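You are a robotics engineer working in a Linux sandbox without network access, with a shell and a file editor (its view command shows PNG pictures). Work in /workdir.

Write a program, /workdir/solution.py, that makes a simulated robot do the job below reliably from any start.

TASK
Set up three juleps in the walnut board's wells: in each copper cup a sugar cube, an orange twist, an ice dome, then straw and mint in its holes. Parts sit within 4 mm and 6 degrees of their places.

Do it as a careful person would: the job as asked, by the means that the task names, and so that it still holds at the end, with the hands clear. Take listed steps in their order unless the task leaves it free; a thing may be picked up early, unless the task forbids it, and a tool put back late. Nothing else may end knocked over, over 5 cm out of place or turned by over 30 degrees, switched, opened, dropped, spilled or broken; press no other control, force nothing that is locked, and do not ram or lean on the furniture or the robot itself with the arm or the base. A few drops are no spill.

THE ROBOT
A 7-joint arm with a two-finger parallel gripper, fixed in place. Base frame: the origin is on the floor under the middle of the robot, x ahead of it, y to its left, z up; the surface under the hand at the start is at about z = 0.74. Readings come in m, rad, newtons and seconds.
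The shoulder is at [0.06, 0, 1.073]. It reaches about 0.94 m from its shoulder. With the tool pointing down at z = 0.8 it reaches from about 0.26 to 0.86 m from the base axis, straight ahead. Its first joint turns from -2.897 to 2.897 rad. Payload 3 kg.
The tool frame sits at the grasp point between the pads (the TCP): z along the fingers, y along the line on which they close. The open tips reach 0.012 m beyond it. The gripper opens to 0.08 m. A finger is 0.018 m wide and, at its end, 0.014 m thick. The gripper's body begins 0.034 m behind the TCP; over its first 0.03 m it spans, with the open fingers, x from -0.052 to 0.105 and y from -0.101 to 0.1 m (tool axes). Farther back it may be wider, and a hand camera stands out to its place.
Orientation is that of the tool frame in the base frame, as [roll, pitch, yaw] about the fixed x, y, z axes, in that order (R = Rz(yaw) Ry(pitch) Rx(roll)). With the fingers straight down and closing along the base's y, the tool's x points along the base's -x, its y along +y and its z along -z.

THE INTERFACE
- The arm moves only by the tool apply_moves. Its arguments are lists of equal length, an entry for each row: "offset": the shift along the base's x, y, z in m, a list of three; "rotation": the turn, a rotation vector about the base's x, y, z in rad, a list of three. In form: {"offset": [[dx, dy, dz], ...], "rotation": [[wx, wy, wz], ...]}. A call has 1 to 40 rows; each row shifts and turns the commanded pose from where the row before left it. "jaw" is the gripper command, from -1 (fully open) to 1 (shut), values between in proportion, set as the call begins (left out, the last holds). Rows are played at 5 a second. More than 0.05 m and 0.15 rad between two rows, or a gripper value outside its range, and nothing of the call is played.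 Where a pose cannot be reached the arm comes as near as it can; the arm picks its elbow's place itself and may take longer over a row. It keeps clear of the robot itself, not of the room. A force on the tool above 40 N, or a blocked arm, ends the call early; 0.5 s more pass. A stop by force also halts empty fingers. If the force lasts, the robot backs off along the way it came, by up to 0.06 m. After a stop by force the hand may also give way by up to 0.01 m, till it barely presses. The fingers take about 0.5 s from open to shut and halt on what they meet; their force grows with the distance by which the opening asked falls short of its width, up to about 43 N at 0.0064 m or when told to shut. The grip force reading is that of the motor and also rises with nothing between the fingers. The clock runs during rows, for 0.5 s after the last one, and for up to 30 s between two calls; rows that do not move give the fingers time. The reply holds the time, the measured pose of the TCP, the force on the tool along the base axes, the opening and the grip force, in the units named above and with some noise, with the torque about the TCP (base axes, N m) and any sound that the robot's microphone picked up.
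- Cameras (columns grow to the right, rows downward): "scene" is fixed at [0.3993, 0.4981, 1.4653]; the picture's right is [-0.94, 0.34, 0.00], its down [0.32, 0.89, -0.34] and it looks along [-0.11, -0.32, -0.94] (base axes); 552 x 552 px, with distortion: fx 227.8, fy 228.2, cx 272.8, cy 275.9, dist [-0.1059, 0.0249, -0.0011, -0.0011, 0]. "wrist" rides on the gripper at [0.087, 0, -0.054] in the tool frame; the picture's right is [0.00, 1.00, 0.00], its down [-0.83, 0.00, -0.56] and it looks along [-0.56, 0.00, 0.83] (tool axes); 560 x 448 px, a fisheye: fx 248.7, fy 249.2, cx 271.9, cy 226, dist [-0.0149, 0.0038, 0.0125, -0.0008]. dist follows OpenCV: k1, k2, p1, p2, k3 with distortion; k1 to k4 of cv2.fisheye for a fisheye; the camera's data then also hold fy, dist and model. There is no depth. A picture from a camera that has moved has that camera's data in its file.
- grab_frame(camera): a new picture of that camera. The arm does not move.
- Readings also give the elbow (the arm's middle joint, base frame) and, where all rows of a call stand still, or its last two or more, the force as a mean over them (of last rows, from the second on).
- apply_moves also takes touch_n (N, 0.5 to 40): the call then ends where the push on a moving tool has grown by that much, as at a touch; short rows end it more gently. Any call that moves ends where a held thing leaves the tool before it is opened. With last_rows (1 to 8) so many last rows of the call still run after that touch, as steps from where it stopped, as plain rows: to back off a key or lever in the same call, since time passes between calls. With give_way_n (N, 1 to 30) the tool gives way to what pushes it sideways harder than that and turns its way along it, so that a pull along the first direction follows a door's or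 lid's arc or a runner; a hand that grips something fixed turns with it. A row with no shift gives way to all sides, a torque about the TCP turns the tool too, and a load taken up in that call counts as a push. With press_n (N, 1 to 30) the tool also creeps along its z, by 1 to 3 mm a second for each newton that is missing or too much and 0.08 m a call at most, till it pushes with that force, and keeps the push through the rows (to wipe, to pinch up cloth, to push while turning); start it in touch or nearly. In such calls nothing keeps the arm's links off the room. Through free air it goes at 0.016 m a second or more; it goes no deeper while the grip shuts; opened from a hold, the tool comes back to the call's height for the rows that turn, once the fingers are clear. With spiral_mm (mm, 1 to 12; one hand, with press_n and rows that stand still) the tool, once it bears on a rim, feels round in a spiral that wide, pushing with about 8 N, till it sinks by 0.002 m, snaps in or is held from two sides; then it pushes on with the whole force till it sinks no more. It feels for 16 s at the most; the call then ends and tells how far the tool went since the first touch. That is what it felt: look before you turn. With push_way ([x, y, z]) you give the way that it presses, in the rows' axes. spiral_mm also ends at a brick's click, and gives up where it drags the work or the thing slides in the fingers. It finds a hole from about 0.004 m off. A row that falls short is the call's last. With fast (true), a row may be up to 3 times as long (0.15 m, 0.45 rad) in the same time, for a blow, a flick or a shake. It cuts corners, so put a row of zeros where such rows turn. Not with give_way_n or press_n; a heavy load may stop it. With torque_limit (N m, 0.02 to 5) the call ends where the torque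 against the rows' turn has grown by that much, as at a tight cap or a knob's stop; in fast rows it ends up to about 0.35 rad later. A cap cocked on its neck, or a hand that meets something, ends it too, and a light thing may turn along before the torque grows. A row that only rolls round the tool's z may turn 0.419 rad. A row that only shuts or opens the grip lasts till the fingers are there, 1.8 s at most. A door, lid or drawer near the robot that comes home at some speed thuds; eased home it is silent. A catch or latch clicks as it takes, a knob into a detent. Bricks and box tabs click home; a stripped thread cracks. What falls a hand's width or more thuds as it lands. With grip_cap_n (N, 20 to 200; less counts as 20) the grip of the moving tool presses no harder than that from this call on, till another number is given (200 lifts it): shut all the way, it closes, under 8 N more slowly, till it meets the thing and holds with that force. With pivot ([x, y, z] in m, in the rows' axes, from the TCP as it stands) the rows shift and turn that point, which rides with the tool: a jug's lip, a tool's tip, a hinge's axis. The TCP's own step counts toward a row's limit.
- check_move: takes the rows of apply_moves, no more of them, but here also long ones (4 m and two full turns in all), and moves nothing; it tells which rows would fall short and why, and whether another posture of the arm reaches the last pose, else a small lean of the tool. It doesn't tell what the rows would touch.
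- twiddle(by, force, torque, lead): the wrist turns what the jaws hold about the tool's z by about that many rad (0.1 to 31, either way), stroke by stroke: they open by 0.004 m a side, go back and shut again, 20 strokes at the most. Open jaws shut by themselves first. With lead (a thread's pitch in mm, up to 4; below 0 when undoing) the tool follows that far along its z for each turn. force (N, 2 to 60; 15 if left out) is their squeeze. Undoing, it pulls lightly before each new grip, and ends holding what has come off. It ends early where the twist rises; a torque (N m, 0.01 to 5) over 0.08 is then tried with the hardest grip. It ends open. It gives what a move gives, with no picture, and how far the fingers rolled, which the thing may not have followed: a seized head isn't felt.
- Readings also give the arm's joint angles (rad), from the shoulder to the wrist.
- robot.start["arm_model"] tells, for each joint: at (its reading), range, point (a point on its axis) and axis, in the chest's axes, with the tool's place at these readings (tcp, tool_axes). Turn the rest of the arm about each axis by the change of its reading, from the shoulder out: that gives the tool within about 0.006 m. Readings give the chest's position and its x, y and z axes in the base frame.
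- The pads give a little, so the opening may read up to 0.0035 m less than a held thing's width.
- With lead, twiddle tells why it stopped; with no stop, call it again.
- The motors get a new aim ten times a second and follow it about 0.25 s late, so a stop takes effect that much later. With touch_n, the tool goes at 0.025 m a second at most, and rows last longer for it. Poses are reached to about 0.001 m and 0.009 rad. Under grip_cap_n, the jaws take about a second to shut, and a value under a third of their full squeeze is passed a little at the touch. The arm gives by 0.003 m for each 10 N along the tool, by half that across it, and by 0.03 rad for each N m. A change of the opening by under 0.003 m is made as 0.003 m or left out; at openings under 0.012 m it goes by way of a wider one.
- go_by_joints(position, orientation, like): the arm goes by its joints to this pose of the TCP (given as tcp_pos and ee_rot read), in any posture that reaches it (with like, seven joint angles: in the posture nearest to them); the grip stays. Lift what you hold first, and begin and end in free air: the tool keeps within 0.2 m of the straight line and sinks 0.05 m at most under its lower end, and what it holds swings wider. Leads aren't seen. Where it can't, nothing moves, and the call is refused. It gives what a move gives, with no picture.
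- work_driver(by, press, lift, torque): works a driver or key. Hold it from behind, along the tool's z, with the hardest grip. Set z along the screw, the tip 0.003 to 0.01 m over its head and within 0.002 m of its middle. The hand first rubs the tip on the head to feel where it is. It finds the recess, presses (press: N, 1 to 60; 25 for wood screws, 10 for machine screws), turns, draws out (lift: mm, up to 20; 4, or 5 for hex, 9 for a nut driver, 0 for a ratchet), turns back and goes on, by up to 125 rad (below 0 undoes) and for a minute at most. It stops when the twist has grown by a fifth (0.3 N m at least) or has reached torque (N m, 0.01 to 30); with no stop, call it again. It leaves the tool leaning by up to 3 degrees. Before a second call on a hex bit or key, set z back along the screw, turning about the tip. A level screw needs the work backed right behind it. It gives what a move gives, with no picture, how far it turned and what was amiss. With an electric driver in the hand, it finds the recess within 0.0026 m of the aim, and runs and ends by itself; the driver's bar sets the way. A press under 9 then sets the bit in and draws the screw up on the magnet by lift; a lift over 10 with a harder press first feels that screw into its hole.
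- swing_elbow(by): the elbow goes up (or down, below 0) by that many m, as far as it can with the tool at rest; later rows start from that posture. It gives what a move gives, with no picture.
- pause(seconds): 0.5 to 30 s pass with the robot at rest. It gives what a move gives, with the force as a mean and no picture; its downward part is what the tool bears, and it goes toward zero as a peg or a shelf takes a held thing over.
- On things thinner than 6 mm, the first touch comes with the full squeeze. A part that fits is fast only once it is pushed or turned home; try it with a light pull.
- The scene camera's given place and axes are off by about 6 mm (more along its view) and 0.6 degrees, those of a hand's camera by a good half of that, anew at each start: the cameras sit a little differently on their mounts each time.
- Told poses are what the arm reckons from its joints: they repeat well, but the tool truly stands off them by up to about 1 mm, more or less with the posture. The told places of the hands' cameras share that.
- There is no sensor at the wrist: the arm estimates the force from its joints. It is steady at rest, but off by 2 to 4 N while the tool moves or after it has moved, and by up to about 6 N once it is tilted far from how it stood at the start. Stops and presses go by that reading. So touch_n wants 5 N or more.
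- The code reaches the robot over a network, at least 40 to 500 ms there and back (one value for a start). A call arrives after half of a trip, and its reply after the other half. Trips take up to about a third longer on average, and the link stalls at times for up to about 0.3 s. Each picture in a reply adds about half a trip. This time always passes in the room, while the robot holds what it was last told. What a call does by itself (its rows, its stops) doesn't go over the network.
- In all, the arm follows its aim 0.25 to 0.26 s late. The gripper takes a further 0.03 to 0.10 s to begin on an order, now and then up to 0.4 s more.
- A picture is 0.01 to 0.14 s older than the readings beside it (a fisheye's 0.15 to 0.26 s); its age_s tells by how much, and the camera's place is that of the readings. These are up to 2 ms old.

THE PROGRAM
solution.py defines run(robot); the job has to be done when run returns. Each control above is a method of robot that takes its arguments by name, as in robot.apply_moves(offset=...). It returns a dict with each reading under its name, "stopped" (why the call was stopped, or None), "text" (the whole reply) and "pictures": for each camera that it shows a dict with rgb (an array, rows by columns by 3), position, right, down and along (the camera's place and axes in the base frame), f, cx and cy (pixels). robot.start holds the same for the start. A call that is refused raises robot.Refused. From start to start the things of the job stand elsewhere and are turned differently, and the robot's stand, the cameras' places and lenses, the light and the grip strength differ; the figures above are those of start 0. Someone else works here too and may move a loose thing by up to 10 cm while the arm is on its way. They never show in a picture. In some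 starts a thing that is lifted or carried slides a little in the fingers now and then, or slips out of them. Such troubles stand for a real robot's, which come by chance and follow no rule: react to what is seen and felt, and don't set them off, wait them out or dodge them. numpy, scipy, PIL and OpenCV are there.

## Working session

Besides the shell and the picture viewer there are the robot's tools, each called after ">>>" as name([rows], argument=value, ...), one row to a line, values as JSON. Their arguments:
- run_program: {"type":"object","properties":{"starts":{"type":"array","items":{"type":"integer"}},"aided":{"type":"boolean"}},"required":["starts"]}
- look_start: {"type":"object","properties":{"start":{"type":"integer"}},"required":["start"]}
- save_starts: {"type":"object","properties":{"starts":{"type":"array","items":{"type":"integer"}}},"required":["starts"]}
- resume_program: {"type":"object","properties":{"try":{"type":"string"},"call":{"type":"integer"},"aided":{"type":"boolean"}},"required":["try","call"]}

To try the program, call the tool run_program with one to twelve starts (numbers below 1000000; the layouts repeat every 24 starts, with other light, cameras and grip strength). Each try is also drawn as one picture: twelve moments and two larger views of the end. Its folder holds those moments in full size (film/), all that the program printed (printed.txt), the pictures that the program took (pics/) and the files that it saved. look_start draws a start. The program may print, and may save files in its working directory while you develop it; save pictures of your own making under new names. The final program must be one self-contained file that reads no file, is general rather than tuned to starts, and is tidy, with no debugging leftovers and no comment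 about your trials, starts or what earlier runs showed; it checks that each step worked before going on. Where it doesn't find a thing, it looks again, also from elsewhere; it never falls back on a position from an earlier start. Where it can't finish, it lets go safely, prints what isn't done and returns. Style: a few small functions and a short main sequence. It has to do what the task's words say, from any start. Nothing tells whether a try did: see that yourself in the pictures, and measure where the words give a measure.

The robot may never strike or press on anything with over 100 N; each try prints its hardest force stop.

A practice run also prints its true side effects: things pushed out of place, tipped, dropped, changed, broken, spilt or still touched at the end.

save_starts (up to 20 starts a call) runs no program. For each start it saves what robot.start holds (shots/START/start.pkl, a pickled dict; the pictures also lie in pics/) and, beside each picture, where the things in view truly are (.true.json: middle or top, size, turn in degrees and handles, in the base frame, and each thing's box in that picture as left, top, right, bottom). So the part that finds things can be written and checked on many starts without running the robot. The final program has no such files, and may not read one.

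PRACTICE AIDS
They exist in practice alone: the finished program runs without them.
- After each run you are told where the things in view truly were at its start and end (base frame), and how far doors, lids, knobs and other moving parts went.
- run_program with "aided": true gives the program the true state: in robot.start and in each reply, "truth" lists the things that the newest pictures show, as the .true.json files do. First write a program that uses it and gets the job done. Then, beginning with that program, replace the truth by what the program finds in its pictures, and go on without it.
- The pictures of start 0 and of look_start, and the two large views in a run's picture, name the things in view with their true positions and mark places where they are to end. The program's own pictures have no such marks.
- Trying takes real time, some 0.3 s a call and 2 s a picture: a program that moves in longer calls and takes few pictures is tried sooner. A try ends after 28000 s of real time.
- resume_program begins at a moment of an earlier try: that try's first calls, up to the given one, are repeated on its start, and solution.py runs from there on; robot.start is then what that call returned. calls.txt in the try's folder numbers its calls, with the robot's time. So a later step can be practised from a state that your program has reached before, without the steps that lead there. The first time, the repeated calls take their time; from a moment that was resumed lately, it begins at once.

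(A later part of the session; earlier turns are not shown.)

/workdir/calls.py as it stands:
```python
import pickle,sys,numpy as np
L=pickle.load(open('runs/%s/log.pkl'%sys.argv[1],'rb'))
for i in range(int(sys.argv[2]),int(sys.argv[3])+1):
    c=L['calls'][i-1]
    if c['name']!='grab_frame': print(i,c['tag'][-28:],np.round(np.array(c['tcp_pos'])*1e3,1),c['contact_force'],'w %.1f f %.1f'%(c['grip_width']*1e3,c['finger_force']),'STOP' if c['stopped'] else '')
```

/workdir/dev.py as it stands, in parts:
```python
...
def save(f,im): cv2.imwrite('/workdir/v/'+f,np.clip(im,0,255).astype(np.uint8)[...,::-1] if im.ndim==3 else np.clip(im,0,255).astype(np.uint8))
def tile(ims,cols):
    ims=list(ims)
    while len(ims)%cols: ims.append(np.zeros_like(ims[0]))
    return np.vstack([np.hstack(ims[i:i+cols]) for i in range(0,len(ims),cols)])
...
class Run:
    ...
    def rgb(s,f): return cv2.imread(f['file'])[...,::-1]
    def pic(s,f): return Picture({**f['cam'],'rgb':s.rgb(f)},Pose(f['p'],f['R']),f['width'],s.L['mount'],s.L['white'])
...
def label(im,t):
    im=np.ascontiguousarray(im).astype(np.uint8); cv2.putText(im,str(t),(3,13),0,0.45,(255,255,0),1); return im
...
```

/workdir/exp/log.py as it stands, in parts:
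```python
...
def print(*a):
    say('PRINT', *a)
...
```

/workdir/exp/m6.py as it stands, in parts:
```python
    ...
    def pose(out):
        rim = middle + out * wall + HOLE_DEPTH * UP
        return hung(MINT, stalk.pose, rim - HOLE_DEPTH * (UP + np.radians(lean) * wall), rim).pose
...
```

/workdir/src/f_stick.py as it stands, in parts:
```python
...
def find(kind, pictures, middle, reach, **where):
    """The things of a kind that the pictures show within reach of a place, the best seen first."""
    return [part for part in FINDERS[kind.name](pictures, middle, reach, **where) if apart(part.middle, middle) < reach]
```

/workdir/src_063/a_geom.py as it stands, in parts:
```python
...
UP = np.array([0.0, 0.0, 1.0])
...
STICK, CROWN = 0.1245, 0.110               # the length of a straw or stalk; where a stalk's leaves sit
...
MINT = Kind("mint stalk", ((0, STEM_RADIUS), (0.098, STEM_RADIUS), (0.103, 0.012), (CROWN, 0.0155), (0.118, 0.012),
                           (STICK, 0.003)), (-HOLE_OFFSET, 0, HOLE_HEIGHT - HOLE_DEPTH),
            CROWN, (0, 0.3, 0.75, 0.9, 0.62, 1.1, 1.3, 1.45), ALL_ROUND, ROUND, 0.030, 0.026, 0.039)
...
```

```bash
cd /workdir; cat > t203.py <<'E'
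from dev import *
r=Run('064_start170')
ims=[]
for f in r.F:
    if 1587<=f['call']<=1604 or 1636<=f['call']<=1641:
        ims.append(label(r.rgb(f),f['call']))
print(len(ims))
save('a.png',tile(ims[:9],3))
P=[r.pic(f) for f in r.F if 1594<=f['call']<=1600]
for p in find(MINT,P,np.array([0.58,0.17,0.75]),0.06): print(p.foot*1e3,p.pose(CROWN*UP)*1e3,p.way,p.quality)
E
python3 t203.py; python3 calls.py 064_start170 1578 1588
```

```text
9
[533.6  171.54 755.  ] [643.59 172.13 753.76] [ 1.    0.01 -0.01] 0.999999999980886
1579 lay_out/set_down [533.2 171.6 804.6] [2.5, -1.4, -0.9] w 30.4 f 9.7 
1580 lay_out/set_down [532.7 172.2 804.6] [1.6, -0.6, -0.4] w 30.4 f 10.1 
1581 lay_out/set_down [532.9 171.7 804.5] [1.7, -0.7, -0.4] w 30.4 f 9.8 
1582 lay_out/set_down [533.1 171.8 764.6] [2.3, -0.2, 0.0] w 30.4 f 10.3 
1583 lay_out/set_down [532.9 171.7 764.6] [2.2, -0.3, 0.1] w 33.2 f 0.2 
1584 lay_out/set_down [532.9 171.7 764.7] [2.1, -0.3, 0.2] w 39.2 f 0.0 
1585 lay_out/set_down [552.  174.  799.5] [1.5, -0.8, -1.9] w 39.2 f 0.0 
1586 lay_out [579.  107.3 904. ] [0.0, 0.2, -1.9] w 39.2 f 0.0 
1587 lay_out [579.8 105.  902.8] [0.2, -0.2, -1.4] w 39.2 f 0.2 
1588 lay_out/frame [579.9 105.  902.9] [0.1, -0.1, -1.6] w 39.2 f 0.1 
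```

View /workdir/v/a.png

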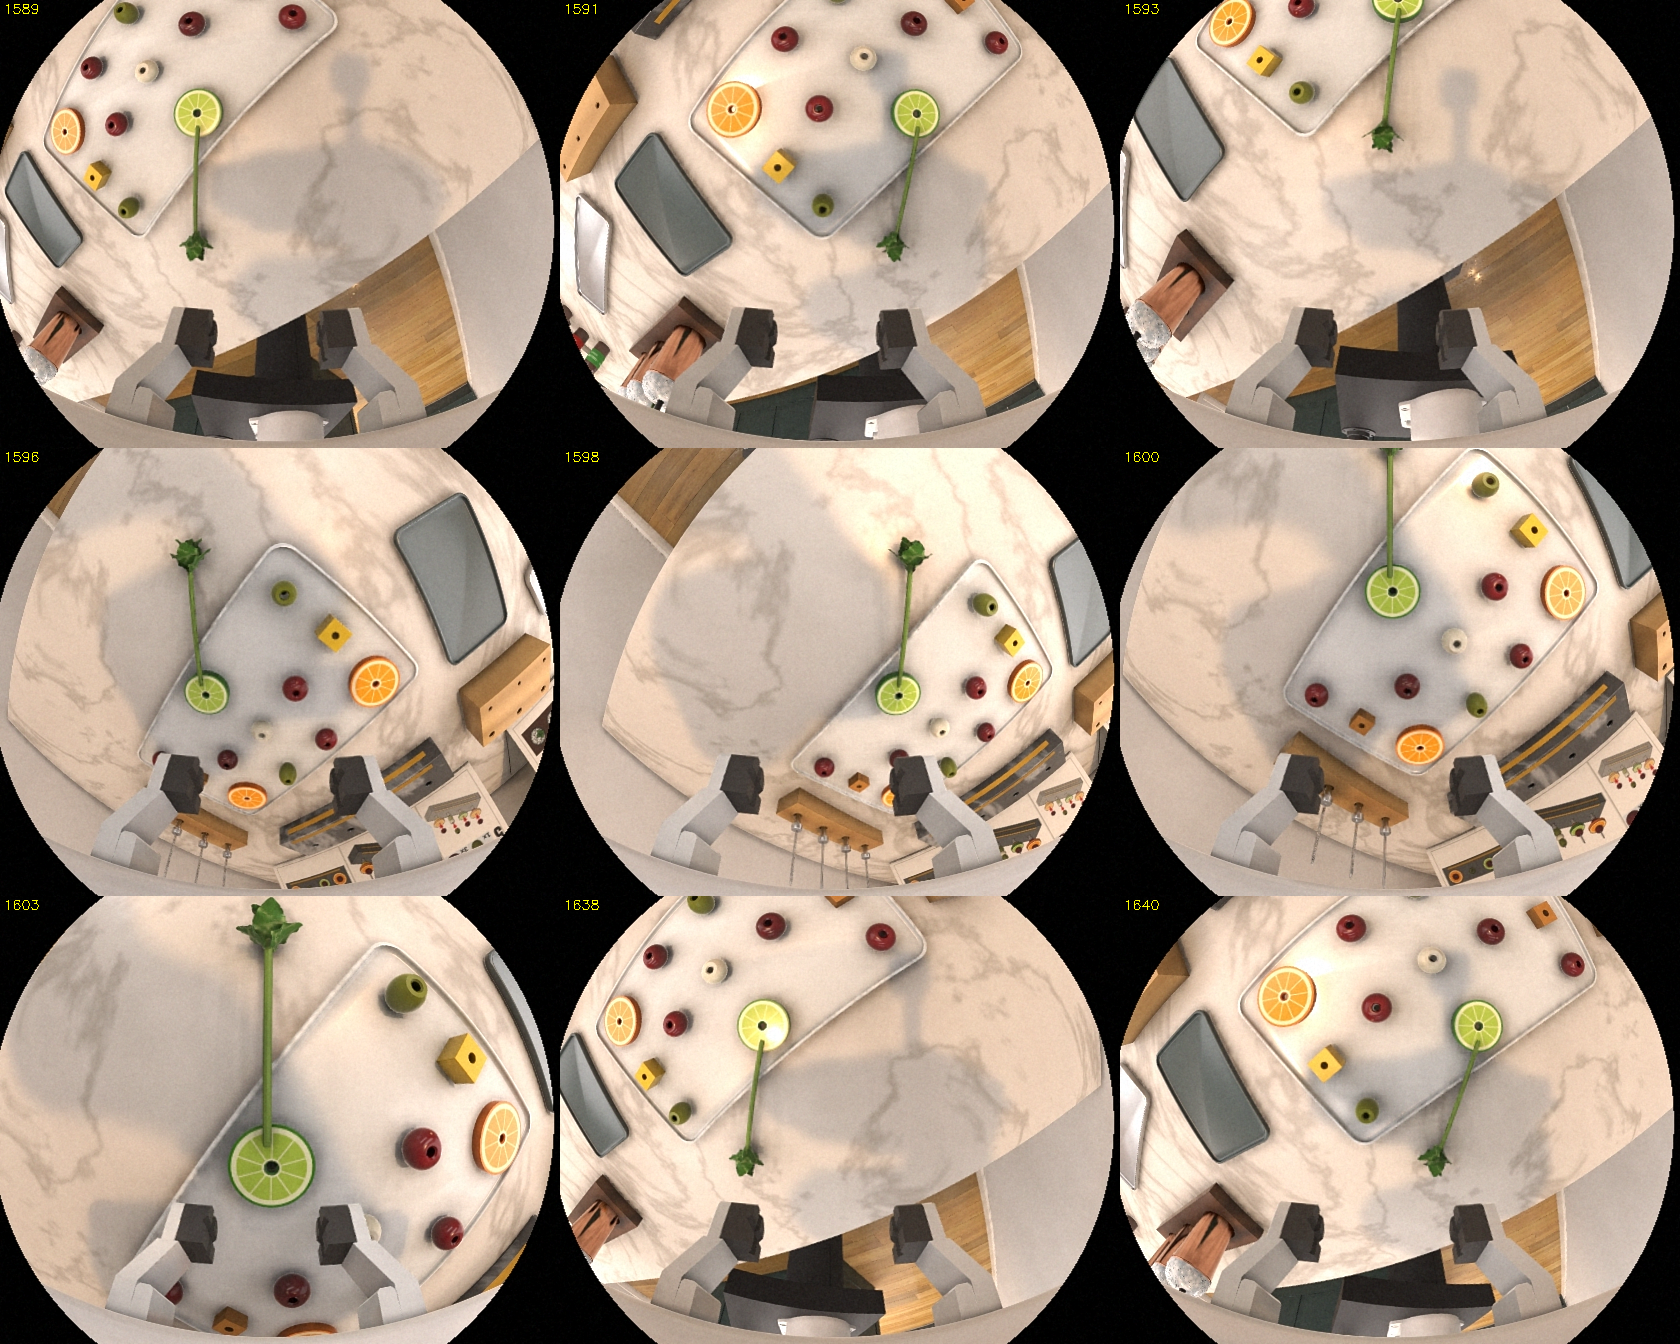

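```bash
cd /workdir && wc -l src/*.py && cat src/k_job.py
```

```text
   187 src/a_geom.py
   167 src/b_arm.py
   148 src/c_pic.py
   101 src/d_cal.py
   223 src/e_find.py
    73 src/e_tumb.py
    79 src/f_peek.py
   232 src/f_stick.py
   155 src/g_room.py
   182 src/h_plan.py
   112 src/h_push.py
   236 src/i_hand.py
   163 src/j_count.py
   632 src/k_job.py
  2690 total


# ------------------------------------------------------------------ taking a part

def look_closely(counter, part, yaw):
    """Measures a loose part from near by; raises Trouble if it isn't where it was."""
    hand, kind = counter.hand, part.kind
    hand.open(max(kind.opening, 0.05))
    pictures = hand.look_round(part.middle + 0.04 * UP * (kind in (CUP, DOME, STRAW)), yaw, 0.2 if kind is MINT else 0.16)
    if kind in (STRAW, MINT) and part.way[2] > 0.9:
        depth = BLOCK_DEPTH + 0.004 if kind is MINT else HOLE_DEPTH
        seen = sure([fit_planted(kind, pictures, part.pose(depth * UP) - depth * UP, depth)], 0.6)
    elif kind in (STRAW, MINT):
        seen = find(kind, pictures, part.middle, 0.02)
    elif part.fallen:
        seen = sure([fit_fallen(kind, pictures, part.middle, bearing(part.way))], 0.7)
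    else:
        seen = find(kind, pictures, part.middle, 0.02, floor=COUNTER + FLOOR * round((part.foot[2] - COUNTER) / FLOOR))
    seen = [other for other in seen if np.linalg.norm(other.middle - part.middle) < 0.006 and other.way @ part.way > 0.99]
    if not seen:
        counter.look_about([kind], part.middle)
        raise Trouble(f"the {kind.name} isn't where it was")
    spin = turn_vector(seen[0].pose.R.T @ part.pose.R)[2]
    part.pose = seen[0].pose.spun(spin - wrap(spin, 2 * np.pi / max(kind.turns, 2)) * (kind.turns != ROUND))


def approach(hand, part, grasp):
    hand.open(part.kind.opening)
    hand.travel((part.pose @ grasp).backed(0.04))
    hand.raise_elbow()


def take(counter, part, grasp):
    """Goes the last way to a part and grips it. Fingers that land on the dish's rim try again, less wide open."""
    hand, kind, goal = counter.hand, part.kind, part.pose @ grasp
    try:
        arrived = hand.feel(goal)
        if not arrived and kind in (CUBE, TWIST) and np.linalg.norm(hand.pose.p - goal.p) < 0.006:
            hand.go(hand.aim.backed(0.0005))
            hand.open(kind.width + 0.004)
            arrived = hand.feel(goal)
        if not arrived:
            if np.linalg.norm(hand.pose.p - goal.p) > (0.007 if kind is MINT else 0.003):
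                raise Trouble(f"the fingers met something beside the {kind.name}")
            hand.go(hand.aim.backed(0.0005))
        hand.grip(part, grasp)
    except Trouble:
        counter.planner.shunned.append(goal)
        hand.open(kind.opening)
        hand.move(goal.backed(0.04), stride=0.015)
        raise
    counter.refresh()


def lift(hand):
    rise = 0.03 if hand.load.kind in (CUP, DOME) else 0.05
    hand.go(hand.aim.shifted(0.008 * UP), hand.aim.shifted(rise * UP), stride=0.015)
    hand.snap()


def fetch(counter, part, grasp):
    """Looks at a loose part and takes it, if it still lies there when the hand arrives."""
    hand = counter.hand
    for _ in range(2):
        look_closely(counter, part, hand.joints.split(part.pose @ grasp)[1])
        approach(hand, part, grasp)
        if still_shows(hand.snap(), part):
            break
    take(counter, part, grasp)
    lift(hand)


def showings(hand, pose):
    """Tool poses, turned like this one, that show the foot of the load against bare marble.
    The first are those to which the way is short and, for a cup, low."""
    low, shape, options = pose.R @ hand.held(0.015 * UP), hand.shape(), []
    sight, rough = low - pose.R @ LENS, thinned(shape, 0.012)
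    for spot in hand.relief.open_spots()[:14]:
        nears = (Pose(spot + sight * height / sight[2] - low, pose.R) for height in (0.05, 0.08, 0.12))
        for near in islice((near for near in nears if hand.headroom(near, shape) <= 0), 1):
            height = near.p[2] + hand.clearance(rough, hand.aim, near, pose)[0] if hand.load.kind is CUP else 0.0
            options.append((apart(spot, pose.p) + 5 * height, near))
    return (near for _, near in sorted(options, key=lambda option: option[0]) if hand.joints.solve(near) is not None)


def measure_load(hand, pose):
    """Finds out how a cup, straw or stalk hangs from the fingers while the tool is turned like this pose."""
    kind = hand.load.kind
    for near in islice(chain([pose] * (kind is MINT), showings(hand, pose)), 4):
        hand.travel(near)
        picture = hand.snap()
        guess = picture.tool @ hand.held
        seen = fit_held_cup(picture, guess) if kind is CUP else fit_held(picture, kind, guess)
        if seen.quality > 0.65:
            hand.held = picture.tool.inverse() @ seen.pose
            return
    raise Trouble(f"the {kind.name} doesn't hang as it should")


def set_down(counter, pose):
    """Lowers the load to a pose on the counter and leaves it there."""
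    hand = counter.hand
    goal = clear_of_counter(pose @ hand.held.inverse(), parting(hand.load.kind))
    hand.travel(goal.shifted(0.04 * UP))
    hand.raise_elbow()
    if not hand.feel(goal) and hand.pose.p[2] > goal.p[2] + 0.008:
        hand.feel(goal)
    hand.release()
    counter.refresh()


def put_back(counter):
    """Takes the load back to where it came from."""
    hand, part = counter.hand, counter.hand.load
    if part.kind in (STRAW, MINT) and part.way[2] > 0.9:
        upright = turn(swing(part.way, UP)) @ part.pose.R
        thread_in(hand, Pose(part.pose(0.02 * UP) - 0.02 * UP, upright), counter.dome_at(part.foot))
        hand.release()
    else:
        set_down(counter, part.pose)


def laying_place(counter, part, grasp):
    """A pose on the bare counter in which a part that is held so can be left lying, and then be taken from beyond its top."""
    planner, kind, best = counter.planner.among(counter.things(part)), part.kind, (np.inf, None)
    for spot, yaw in product([spot for spot in planner.relief.open_spots()[:16] if counter.covers(spot)], ALL_ROUND[::2]):
        if best[0] > 0.5:
            foot = spot + kind.outline[0][1] * UP - 0.55 * kind.outline[-1][0] * heading(yaw)
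            laid = Part(kind, foot, yaw, unit(heading(yaw) + slope_of(kind) * UP)).pose
            rolled = min((laid.spun(angle) for angle in ALL_ROUND), key=lambda pose: (pose @ grasp).R[2, 2])
            cost = 3 * planner.relief.fine(laid(skin(kind, 0.004)) + 0.006 * UP)
            for pose in (laid @ grasp_on(kind, 0.75, 0.0), clear_of_counter(rolled @ grasp, kind.opening)):
                cost += planner.best([(pose, 0.0)], kind.opening)[0] if cost < best[0] else 0.0
            best = min(best, (cost, rolled), key=lambda option: option[0])
    if best[0] == np.inf:
        raise Missing(f"there is no room to lay the {kind.name} out")
    return best[1]


def set_upright(counter, part):
    """Stands a fallen cup or dome on the bare counter, or first turns it round; tells whether there was a way."""
    spots = [Pose(spot, np.eye(3)) for spot in counter.hand.relief.open_spots()[:12] if counter.covers(spot)]
    cost, grasp, spin, spot = min(((*counter.plan(part, spot), spot) for spot in spots),
                                  key=lambda option: option[0] + 2 * apart(option[3].p, part.foot))
    place, (risk, across) = spot.spun(spin), counter.choose(side_grasps(part), part)
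    if risk + 3 < cost:
        grasp, place = across, laying_place(counter, part, across)
    if grasp:
        fetch(counter, part, grasp)
        set_down(counter, place)
        counter.look_about([part.kind], part.middle)
    return bool(grasp)


def lay_out(counter, stalk, grasp):
    """Lays a stalk that is in the way, or hard to get at, on the bare counter."""
    hand, place = counter.hand, laying_place(counter, stalk, grasp)
    fetch(counter, stalk, grasp)
    set_down(counter, place)
    counter.note(MINT, hand.look_round(stalk.middle, hand.joints.split(hand.aim)[1], 0.22), stalk.middle, 0.06)
    counter.refresh()


def make_room(counter, kind, seat, host, cost):
    """Lays out a stalk if that makes it easier to bring a part of this kind; tells whether it did."""
    parts = [part for part in counter.loose if part.kind is kind]
    stalks = [stalk for stalk in counter.loose if stalk.kind is MINT
              and (kind is MINT or any(counter.plan(part, seat, host, stalk)[0] < cost - 1.5 for part in parts
                                       if apart(part.middle, stalk.middle) < 0.2))]
    options = [(*counter.choose(crown_grasps(stalk), stalk), stalk) for stalk in stalks]
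    risk, grasp, stalk = min(options, key=lambda option: option[0], default=(np.inf, None, None))
    if risk < cost - 1:
        lay_out(counter, stalk, grasp)
    return risk < cost - 1


def uncover(counter):
    """Takes away the stalks that lie across the dish, and looks for what they have hidden."""
    for stalk in counter.lying_stalks():
        stem = stalk.pose(np.outer(np.linspace(0, STICK, 60), UP))
        under = stem[counter.hand.relief.dish_rim[counter.hand.relief.cells(stem)] > 0]
        grasp = counter.choose(crown_grasps(stalk), stalk)[1] if len(under) else None
        if grasp:
            lay_out(counter, stalk, grasp)
            counter.look_about((CUBE, TWIST), under.mean(0))


# ------------------------------------------------------------------ putting a part in its place

def over(hand, seat, height):
    """The tool's pose that holds its load this high over where it is let go."""
    return release_pose(hand.load.kind, seat, hand.held.inverse()).shifted(height * UP)


def dips_in(hand):
    """Dips a straw into its hole; tells whether it went in. One that meets the rim slides up between the fingers."""
    held = hand.held
    free = hand.feel(hand.aim.shifted(-0.012 * UP))
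    hand.snap()
    return free and held.inverse()(hand.held.p)[2] < 0.0025


def feel_in(hand, seat, depth):
    """Lowers the load into an opening this deep; tells whether it went in, and else lifts it off the rim again."""
    hand.settle(seat)
    start, straw = hand.aim, hand.load.kind is STRAW
    if not straw or dips_in(hand):
        hand.feel(hand.aim.shifted(UP * (over(hand, seat, 0.0).p[2] - hand.aim.p[2])))
        hand.snap()
        if hand.pose.p[2] - over(hand, seat, 0.0).p[2] < (0.011 if straw else 0.005):
            return True
        sunk = seat.p[2] + depth - (hand.pose @ hand.held).p[2]
        hand.held = hand.held.backed(-np.clip(sunk - 0.001, -0.003, 0.03 if straw else 0.003))
    hand.go(start.shifted(0.008 * UP))
    return False


def edge_in(hand, seat):
    """Lowers a cup aslant until its low edge dips into the well, leads that edge to the wall and lets the rest follow."""
    def lower(height, back=0.0):
        return hand.feel(hand.aim.shifted(UP * (seat.p[2] + height - (hand.pose @ hand.held).p[2]) - back * lead))

    away = -unit(at_height(hand.aim.R[:, 0], 0.0))
    options = [(lead, Pose(seat.p, turn(0.12 * np.cross(UP, lead)) @ seat.R)) for lead in (away, -away)]
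    lead, aslant = min(options, key=lambda option: hand.joints.solve(over(hand, option[1], 0.0)) is None)
    hand.go(over(hand, aslant.shifted(-0.002 * lead), WELL_DEPTH + 0.007))
    hand.settle(aslant.shifted(-0.002 * lead))
    if lower(WELL_DEPTH + 0.001):
        hand.go(hand.aim.shifted(0.003 * lead), stride=0.0015)
        hand.settle(aslant.shifted(0.0013 * lead))
        if any(lower(0.0045, back) for back in (0.0007, 0.001)):  # its flank may bear on the wall
            hand.feel(over(hand, seat, 0.003), over(hand, seat, 0.0))
    hand.snap()
    return (hand.pose @ hand.held).p[2] - seat.p[2] < 0.0035


def set_cup(hand, seat):
    """Centres a cup over its well by sight and lowers it in, trying a little to either side if it catches."""
    for aside in (0.0, 0.0008, -0.0008):
        measure_load(hand, over(hand, seat, 0.0))
        hand.travel(over(hand, seat, WELL_DEPTH + 0.018))
        hand.go(over(hand, seat, WELL_DEPTH + 0.008))
        if edge_in(hand, fit_well(hand.snap(), seat).shifted(aside * hand.aim.R[:, 1])):
            return
        hand.go(hand.aim.shifted(0.025 * UP))
    raise Trouble("a cup catches on the edge of its well")


def set_dome(hand, seat):
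    depth = CUP_HEIGHT - DOME.seat[2]
    hand.travel(over(hand, seat, depth + 0.01))
    for aside in 0.002 * np.vstack([np.zeros(3), circle(4)]):
        hand.snap()
        hand.go(over(hand, seat.shifted(aside), depth - 0.002))
        if feel_in(hand, seat.shifted(aside), depth):
            return
    raise Trouble("an ice dome catches on its cup's rim")


def drop_in(hand, seat):
    """Holds a cube or twist just over its cup; a cube so level that it won't tumble as it lands."""
    hand.travel(over(hand, seat, 0.02))
    hand.snap()
    hand.go(over(hand, seat, 0.009))
    if hand.load.kind is CUBE:
        hand.level(over(hand, seat, 0.0).R)
    hand.feel(hand.aim.shifted(over(hand, seat, 0.0).p - hand.pose.p))
    hand.snap()
    if hand.load.kind is TWIST and hand.width < hand.span - 0.0003:
        raise Trouble("a twist has rolled between the fingers")


def thread_in(hand, seat, dome):
    """Feeds a straw or stalk into a hole of a dome, or of the block, having measured how it hangs from the fingers."""
    depth = HOLE_DEPTH if dome else BLOCK_DEPTH
    for aside in 0.0012 * np.vstack([np.zeros((2, 3)), circle(6)]):
        measure_load(hand, over(hand, seat, 0.09))
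        height = seat.p[2] + depth + 0.006 - (over(hand, seat, 0.0) @ hand.held).p[2]
        hand.travel(over(hand, seat, height + 0.012))
        picture = hand.snap()
        hole = seat.shifted(aside + (dome_offset(picture, dome) if dome and hand.load.kind is STRAW else 0.0))
        hand.go(over(hand, hole, height))
        if feel_in(hand, hole, depth):
            return
    raise Trouble(f"the {hand.load.kind.name} doesn't find its hole")


def within_hole(stalk, seat):
    """Makes a stalk as it was seen agree with the play in its hole; gives the hole's floor as it must lie then."""
    rim = seat.inverse()(stalk.pose(HOLE_DEPTH * UP)) * [1, 1, 0]
    foot = rim + np.clip(seat.inverse()(stalk.foot) - rim, -2 * HOLE_PLAY, 2 * HOLE_PLAY) * [1, 1, 0]
    stalk.pose = hung(MINT, stalk.pose, seat(foot), seat(rim + HOLE_DEPTH * UP)).pose
    return Pose(seat(np.clip(0.0, np.maximum(foot, rim) - HOLE_PLAY, np.minimum(foot, rim) + HOLE_PLAY)), seat.R)


def grasps_from_above(stalk, hole):
    """Tool poses that take a planted stalk by its leaves with the fingers clear of the straw, each with a cost."""
    axes = turn(swing(UP, stalk.way)) @ hole.R
    return [(Pose(stalk.pose(CROWN * UP) - aside * axes[:, 0], axes @ turn(lean) @ facing(side + yaw)).backed(0.004),
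             abs(yaw) + 100 * aside + 4 * np.linalg.norm(lean))
            for side, yaw, aside, lean in product((0.0, np.pi), (0.0, 0.25, -0.25, 0.5, -0.5), (0.0, 0.003, 0.006),
                                                  np.vstack([np.zeros(3), 0.15 * circle(4), 0.3 * circle(4)]))]
< truncated lines 319-321 >
...stand_up(counter, stalk, well):
    """Leans a planted stalk lightly on a wall of its hole, since it won't stay upright: on the side that brings it
    nearer to its place. The dome slides in its cup, so the stalk's foot first nudges it the other way."""
    hand, seat, place = counter.hand, counter.seat(MINT, well), counter.place(MINT, well)
    off = (counter.placed[well][CUP].foot - counter.place(CUP, well).p) @ place.R
    wall = place.R[:, 0] * (1 if off[0] < -0.0003 else -1)
    middle = at_height(place([off[0], off[1] / 2, 0.0]) - 0.001 * wall, seat.p[2])

    def leaning(out):
        rim = middle + out * wall + HOLE_DEPTH * UP
        return hung(MINT, stalk.pose, rim - HOLE_DEPTH * UP - HOLE_PLAY * wall, rim).pose.shifted(0.003 * UP)

    grasp = counter.choose(grasps_from_above(stalk, seat), stalk)[1]
    if not grasp:
        raise Missing("there is no room to stand a mint stalk up")
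    approach(hand, stalk, grasp)
    take(counter, stalk, grasp)
    crown = hand.pose(hand.pose.inverse()(stalk.pose(CROWN * UP)) * [1, 0, 1])
    hand.held = hand.pose.inverse() @ hung(MINT, stalk.pose, stalk.foot, crown).pose
    hand.go(hand.aim.shifted(0.003 * UP), leaning(0.0) @ hand.held.inverse(), stride=0.004)
    hand.go(leaning(HOLE_PLAY - 0.001) @ hand.held.inverse(), stride=0.002)
    hand.settle(leaning(HOLE_PLAY - 0.001))
    hand.go(hand.aim.shifted(0.0013 * wall), stride=0.0007)
    hand.go(hand.aim.shifted(UP * (seat.p[2] - 0.0002 - (hand.pose @ hand.held).p[2])))
    hand.snap()
    hand.release()


def deliver(counter, part, seat):
    hand, kind = counter.hand, part.kind
    if kind in (STRAW, MINT):
        thread_in(hand, seat, counter.dome_at(seat.p))
    else:
        {CUP: set_cup, CUBE: drop_in, TWIST: drop_in, DOME: set_dome}[kind](hand, seat)
    hand.release()
    part.pose = seat


def bring(counter, kind, well):
    """Takes the handiest loose part of a kind to its seat at a well."""
    seat, host = counter.seat(kind, well), counter.host(kind, well)
    if kind in (CUBE, TWIST):
        uncover(counter)
    if not any(part.kind is kind for part in counter.loose):
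        counter.search([kind], counter.sweep(-0.03))
    if any(set_upright(counter, part) for part in counter.loose if part.fallen):
        return
    plans = [(*counter.plan(part, seat, host), part) for part in counter.loose if part.kind is kind]
    if not plans:
        raise Missing(f"no {kind.name} can be found")
    cost, grasp, spin, part = min(plans, key=lambda option: option[0])
    if cost > 3.5 and make_room(counter, kind, seat, host, cost):
        return
    if cost == np.inf:
        raise Missing(f"the {kind.name} is out of reach")
    fetch(counter, part, grasp)
    deliver(counter, part, seat.spun(spin))
    counter.loose.remove(part)
    counter.placed[well][kind] = part
    counter.refresh()


def reseat(counter, part, seat):
    """Lifts a cup, dome or straw that sits badly, and puts it in again."""
    cost, grasp, spin = counter.plan(part, seat)
    if cost == np.inf:
        raise Missing(f"the {part.kind.name} sits badly and is out of reach")
    approach(counter.hand, part, grasp)
    take(counter, part, grasp)
    lift(counter.hand)
    deliver(counter, part, seat.spun(spin))


# ------------------------------------------------------------------ nudging what lies in a cup

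def peering_pose(hand, floor, yaw):
    """A pose that has the camera look down into a cup, past the stalk in hand."""
    shape, stem, options = hand.shape(), hand.held(np.outer(np.linspace(0, STICK, 20), UP)) - LENS, []
    for aside, tilt, roll in product((0, 0.8, -0.8, 1.6, -1.6), (0.1, -0.1), (0, 0.3, -0.3, 0.55, -0.55)):
        R = turn(roll * heading(yaw + aside)) @ facing(yaw + aside, tilt)
        pose = Pose(floor(0.15 * UP) - R @ LENS, R)
        pose = pose.shifted(UP * max(hand.headroom(pose, shape), 0.0))
        if unit(stem @ R.T)[:, 2].min() > -np.cos(0.22):
            options.append((pose(LENS)[2] + 0.01 * (abs(aside) + abs(roll)), pose))
    postures = ((hand.joints.solve(pose), cost, pose) for cost, pose in options)
    options = [(cost + 0.03 * hand.joints.unease(q), pose) for q, cost, pose in postures if q is not None]
    if not options:
        raise Missing("a cup can't be looked into with a stalk in hand")
    return min(options, key=lambda option: option[0])[1]


def take_poker(counter, floor):
    """Takes a mint stalk; gives a pose of the tool from which to work with it on a floor, or None if room had to be made."""
    plans = [(*counter.planner.among(counter.things(stalk)).poker(stalk, floor.shifted(POKE_HEIGHT * UP)), stalk)
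             for stalk in counter.lying_stalks()]
    cost, grasp, axes, stalk = min(plans, key=lambda option: option[0], default=(np.inf, None, None, None))
    if cost > 4.2 and make_room(counter, MINT, None, None, cost):
        return None
    if cost == np.inf:
        raise Missing("there is no stalk at hand to nudge with")
    fetch(counter, stalk, grasp)
    return Pose(floor(0.225 * UP), axes)


def plumb(hand, pose):
    """The tool's axes, nearest to those of this pose, at which the stalk in hand points straight down."""
    measure_load(hand, pose)
    return turn(swing(pose.R @ hand.held.R[:, 2], UP)) @ pose.R


def flat(floor, poses):
    """The places and yaws of poses on a cup's floor."""
    poses = [floor.inverse() @ pose for pose in poses]
    return np.array([complex(*pose.p[:2]) for pose in poses]), np.array([bearing(pose.R[:, 0]) for pose in poses])


def poke(hand, axes, floor, start, end):
    """Lowers the stalk's tip to a cup's floor, pushes from start to end and takes it out again.
    Tells where the push began and ended; it has no end if the tip landed on something."""
    def tip_at(spot, height):
        return Pose(floor([spot.real, spot.imag, POKE_HEIGHT + height]) - axes @ hand.held.p, axes)

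    def tip():
        return flat(floor, [hand.pose @ hand.held])[0][0]

    hand.travel(tip_at(start / 2, CUP_HEIGHT + 0.012))
    hand.go(tip_at(start, 0.04), tip_at(start, 0.018))
    hand.settle(tip_at(start, 0.0) @ hand.held)
    began, ended = tip(), None
    if not hand.feel(hand.aim.shifted(UP * (tip_at(start, 0.0).p - hand.pose.p)[2])):
        sunk = (hand.pose @ hand.held).p[2] - floor.p[2]
        if sunk < 0.007:
            hand.held = hand.held.shifted(-sunk * hand.held.R[:, 2])
            hand.go(hand.aim.shifted(POKE_HEIGHT * UP))
    if (hand.pose @ hand.held).p[2] - floor.p[2] < 0.007:
        began = tip()
        hand.go(hand.aim.shifted(tip_at(end, 0.0).p - tip_at(began, 0.0).p), stride=0.0015)
        ended = tip()
    back = hand.aim.shifted(0.002 * unit(tip_at(start, 0.0).p - tip_at(end, 0.0).p))
    hand.go(back, back.shifted(0.02 * UP), tip_at(end / 2, CUP_HEIGHT + 0.012))
    return began, ended


def nudge(counter, well):
    """Pushes the cube and twist in a cup to their places with the tip of a mint stalk."""
    hand, floor = counter.hand, counter.floor(well)
    kinds = [kind for kind in (CUBE, TWIST) if kind in counter.placed[well]]
    nudger = Nudger(kinds, flat(floor, [counter.place(kind, well) for kind in kinds]), hand.dice)
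    pose, last = take_poker(counter, floor), None
    if not pose:
        return
    peering = peering_pose(hand, floor, hand.joints.split(pose)[1])
    for allowed in np.linspace(0.5, 0.9, 24):
        hand.travel(peering)
        parts = counter.contents(well, [hand.snap()])
        if len(parts) < len(kinds) or max(error(part, counter.place(part.kind, well)) for part in parts) < allowed:
            break
        state = flat(floor, [part.pose for part in parts])
        if last:
            nudger.learn(*last, state)
        stroke = nudger.plan(state)
        last = state, *poke(hand, plumb(hand, pose), floor, *stroke)
    put_back(counter)


def rake(counter, stalk):
    """Pushes a stalk out of a tight or far corner with the tip of another."""
    hand = counter.hand
    look_closely(counter, stalk, hand.joints.azimuth(stalk.middle))
    way = counter.planner.among(counter.things(stalk)).raking(stalk)[1]
    pose = way and take_poker(counter, Pose(way[0], np.eye(3)))
    if pose:
        axes = plumb(hand, pose)
        first, *rest = (Pose(tip - axes @ hand.held.p, axes) for tip in way)
        hand.travel(first.shifted(0.05 * UP))
        hand.raise_elbow()
        if hand.feel(first):
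            hand.feel(*rest)
        hand.go(hand.aim.shifted(0.05 * UP), stride=0.02)
        put_back(counter)
        counter.look_about([MINT], stalk.middle)


def free_corners(counter):
    """Sees to the stalk that is hardest to grip while another is at hand to rake it out; tells whether there was need."""
    stalks = counter.lying_stalks()
    risks = [(*counter.choose(crown_grasps(stalk), stalk), stalk) for stalk in stalks if len(stalks) > 1]
    risk, grasp, stalk = max(risks, key=lambda option: option[0], default=(0.0, None, None))
    if risk > 4.2 and counter.planner.among(counter.things(stalk)).raking(stalk)[0] < risk - 1.5:
        rake(counter, stalk)
    elif risk > 3 and grasp:
        lay_out(counter, stalk, grasp)
    else:
        return False
    return True


# ------------------------------------------------------------------ checking and setting right

def inspect(counter, kind, well):
    """The part as it stands at its seat, or None."""
    hand, seat = counter.hand, counter.seat(kind, well)
    hand.open(max(hand.width, 0.06))
    if kind in (STRAW, MINT):
        yaws = counter.board.yaw + np.array([0.25, 0.75, 1.25, 1.75]) * np.pi
        yaws = sorted(yaws, key=lambda yaw: wrap(yaw - hand.joints.azimuth(seat.p) - 0.8))
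        stick = fit_planted(kind, [hand.look(seat.p + 0.195 * UP - 0.1 * heading(yaw), yaw, 0.3) for yaw in yaws], seat.p)
        return stick if stick.quality > 0.6 else None
    pictures = hand.look_round(seat(kind.outline[-1][0] * UP), hand.joints.split(hand.aim)[1], 0.14)
    return next(iter(find(kind, pictures, seat.p, 0.025, floor=seat.p[2])), None)


def error(part, seat):
    """How far a part is from its seat, as a share of the 4 mm and 6 degrees that are allowed."""
    turned = 0.0 if part.kind.turns == ROUND else wrap(part.yaw - bearing(seat.R[:, 0]), 2 * np.pi / part.kind.turns)
    return max(abs(part.foot[2] - seat.p[2]) / 0.004, apart(part.middle, seat.p) / 0.004, apart(part.foot, seat.p) / 0.004,
               np.hypot(turned, np.arccos(min(part.way[2], 1.0))) / np.radians(6))


def check_contents(counter, kind, well, leniency):
    """Looks into a cup; tells whether what lies there is in its place, and else nudges it."""
    counter.hand.open(0.06)
    parts = counter.contents(well, counter.hand.look_round(counter.floor(well)(0.01 * UP), counter.board.yaw + np.pi / 2, 0.14, 0.06))
    for part in parts:
        counter.placed[well][part.kind].pose = part.pose
    if not any(part.kind is kind for part in parts):
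        raise Missing(f"the {kind.name} doesn't show in its cup")
    if max(error(part, counter.place(part.kind, well)) for part in parts) < 0.72 + leniency:
        return True
    nudge(counter, well)
    return False


def check(counter, kind, well, leniency):
    """Looks at a part that has been put in; tells whether it is in its place, and else tries to set it right."""
    seen = inspect(counter, kind, well)
    if kind is CUP and not (seen and apart(seen.foot, counter.place(CUP, well).p) < 0.0017):
        counter.follow_board()
    part, seat, place = counter.placed[well][kind], counter.seat(kind, well), counter.place(kind, well)
    if not seen:
        del counter.placed[well][kind]
        counter.look_about([kind], seat.p)
        raise Trouble(f"the {kind.name} didn't arrive in its place")
    part.pose = seen.face(counter.board.yaw).pose if kind.turns != ROUND else seen.pose
    seat = within_hole(part, seat) if kind is MINT else seat
    counter.refresh()
    if max(error(part, seat), error(part, place)) < (0.86 if kind in (STRAW, MINT) else 0.7) + leniency:
        return True
    if kind is MINT:
        stand_up(counter, part, well)
    else:
        reseat(counter, part, seat)
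    return False


def recover(counter, kind, well):
    """Frees the hand after a trouble, and finds out where things have got to."""
    hand, part = counter.hand, counter.hand.load
    if part and hand.holds(part.kind):
        with suppress(Trouble):
            put_back(counter)
    if hand.load:
        spot, hand.load = hand.pose.p, None
        hand.open(parting(part.kind))
        hand.move(hand.aim.backed(0.04))
        if part in counter.loose:
            counter.loose.remove(part)
            if part.kind is kind and apart(spot, counter.place(kind, well).p) < 0.03:
                counter.placed[well][kind] = part
            else:
                counter.look_about([part.kind], spot)
    if part and part.kind is CUP:
        counter.follow_board()


def advance(counter, kind, well, leniency):
    """Takes the next step to get a part of a kind into its place at a well; tells whether it is there."""
    if kind in counter.placed[well]:
        return (check_contents if kind in (CUBE, TWIST) else check)(counter, kind, well, leniency)
    if not (kind is MINT and leniency < 0.06 and free_corners(counter)):
        bring(counter, kind, well)
    return False


def fit(counter, kind, well, least=0.0):
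    """Works at a part until it is in its place, asking a little less of it each time; tells whether it got there."""
    troubled = False
    for leniency in np.linspace(least, 0.13, 14):
        try:
            if troubled:
                troubled = False
                recover(counter, kind, well)
            if advance(counter, kind, well, leniency):
                return True
        except Trouble as trouble:
            print(f"trouble: {trouble}")
            troubled = True
            if isinstance(trouble, Missing):
                break
    with suppress(Trouble):
        recover(counter, kind, well)
    return False


def set_up(counter):
    """Builds the juleps layer by layer; gives what is left undone. A part that failed gets a second go,
    and the stalks, which a touch can shift, a second look."""
    undone = []
    for kind in KINDS[1:]:
        wells = [well for well in (2, 1, 0) if counter.host(kind, well)]
        again = [well for well in wells if not fit(counter, kind, well) or kind is MINT]
        failed = [well for well in again if not fit(counter, kind, well, 0.1)]
        undone += [f"the {kind.name} of julep {well + 1}" for well in range(3) if well in failed or well not in wells]
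    return undone


def run(robot):
    hand = Hand(robot)
    try:
        counter = survey(hand)
    except Trouble as trouble:
        print(f"not done: all three juleps, since {trouble}")
        return
    for missing in set_up(counter):
        print(f"not done: {missing}")
    with suppress(Trouble):
        hand.travel(Pose(at_height(counter.board.foot, 1.1), facing(counter.far)))
        hand.snap()
```

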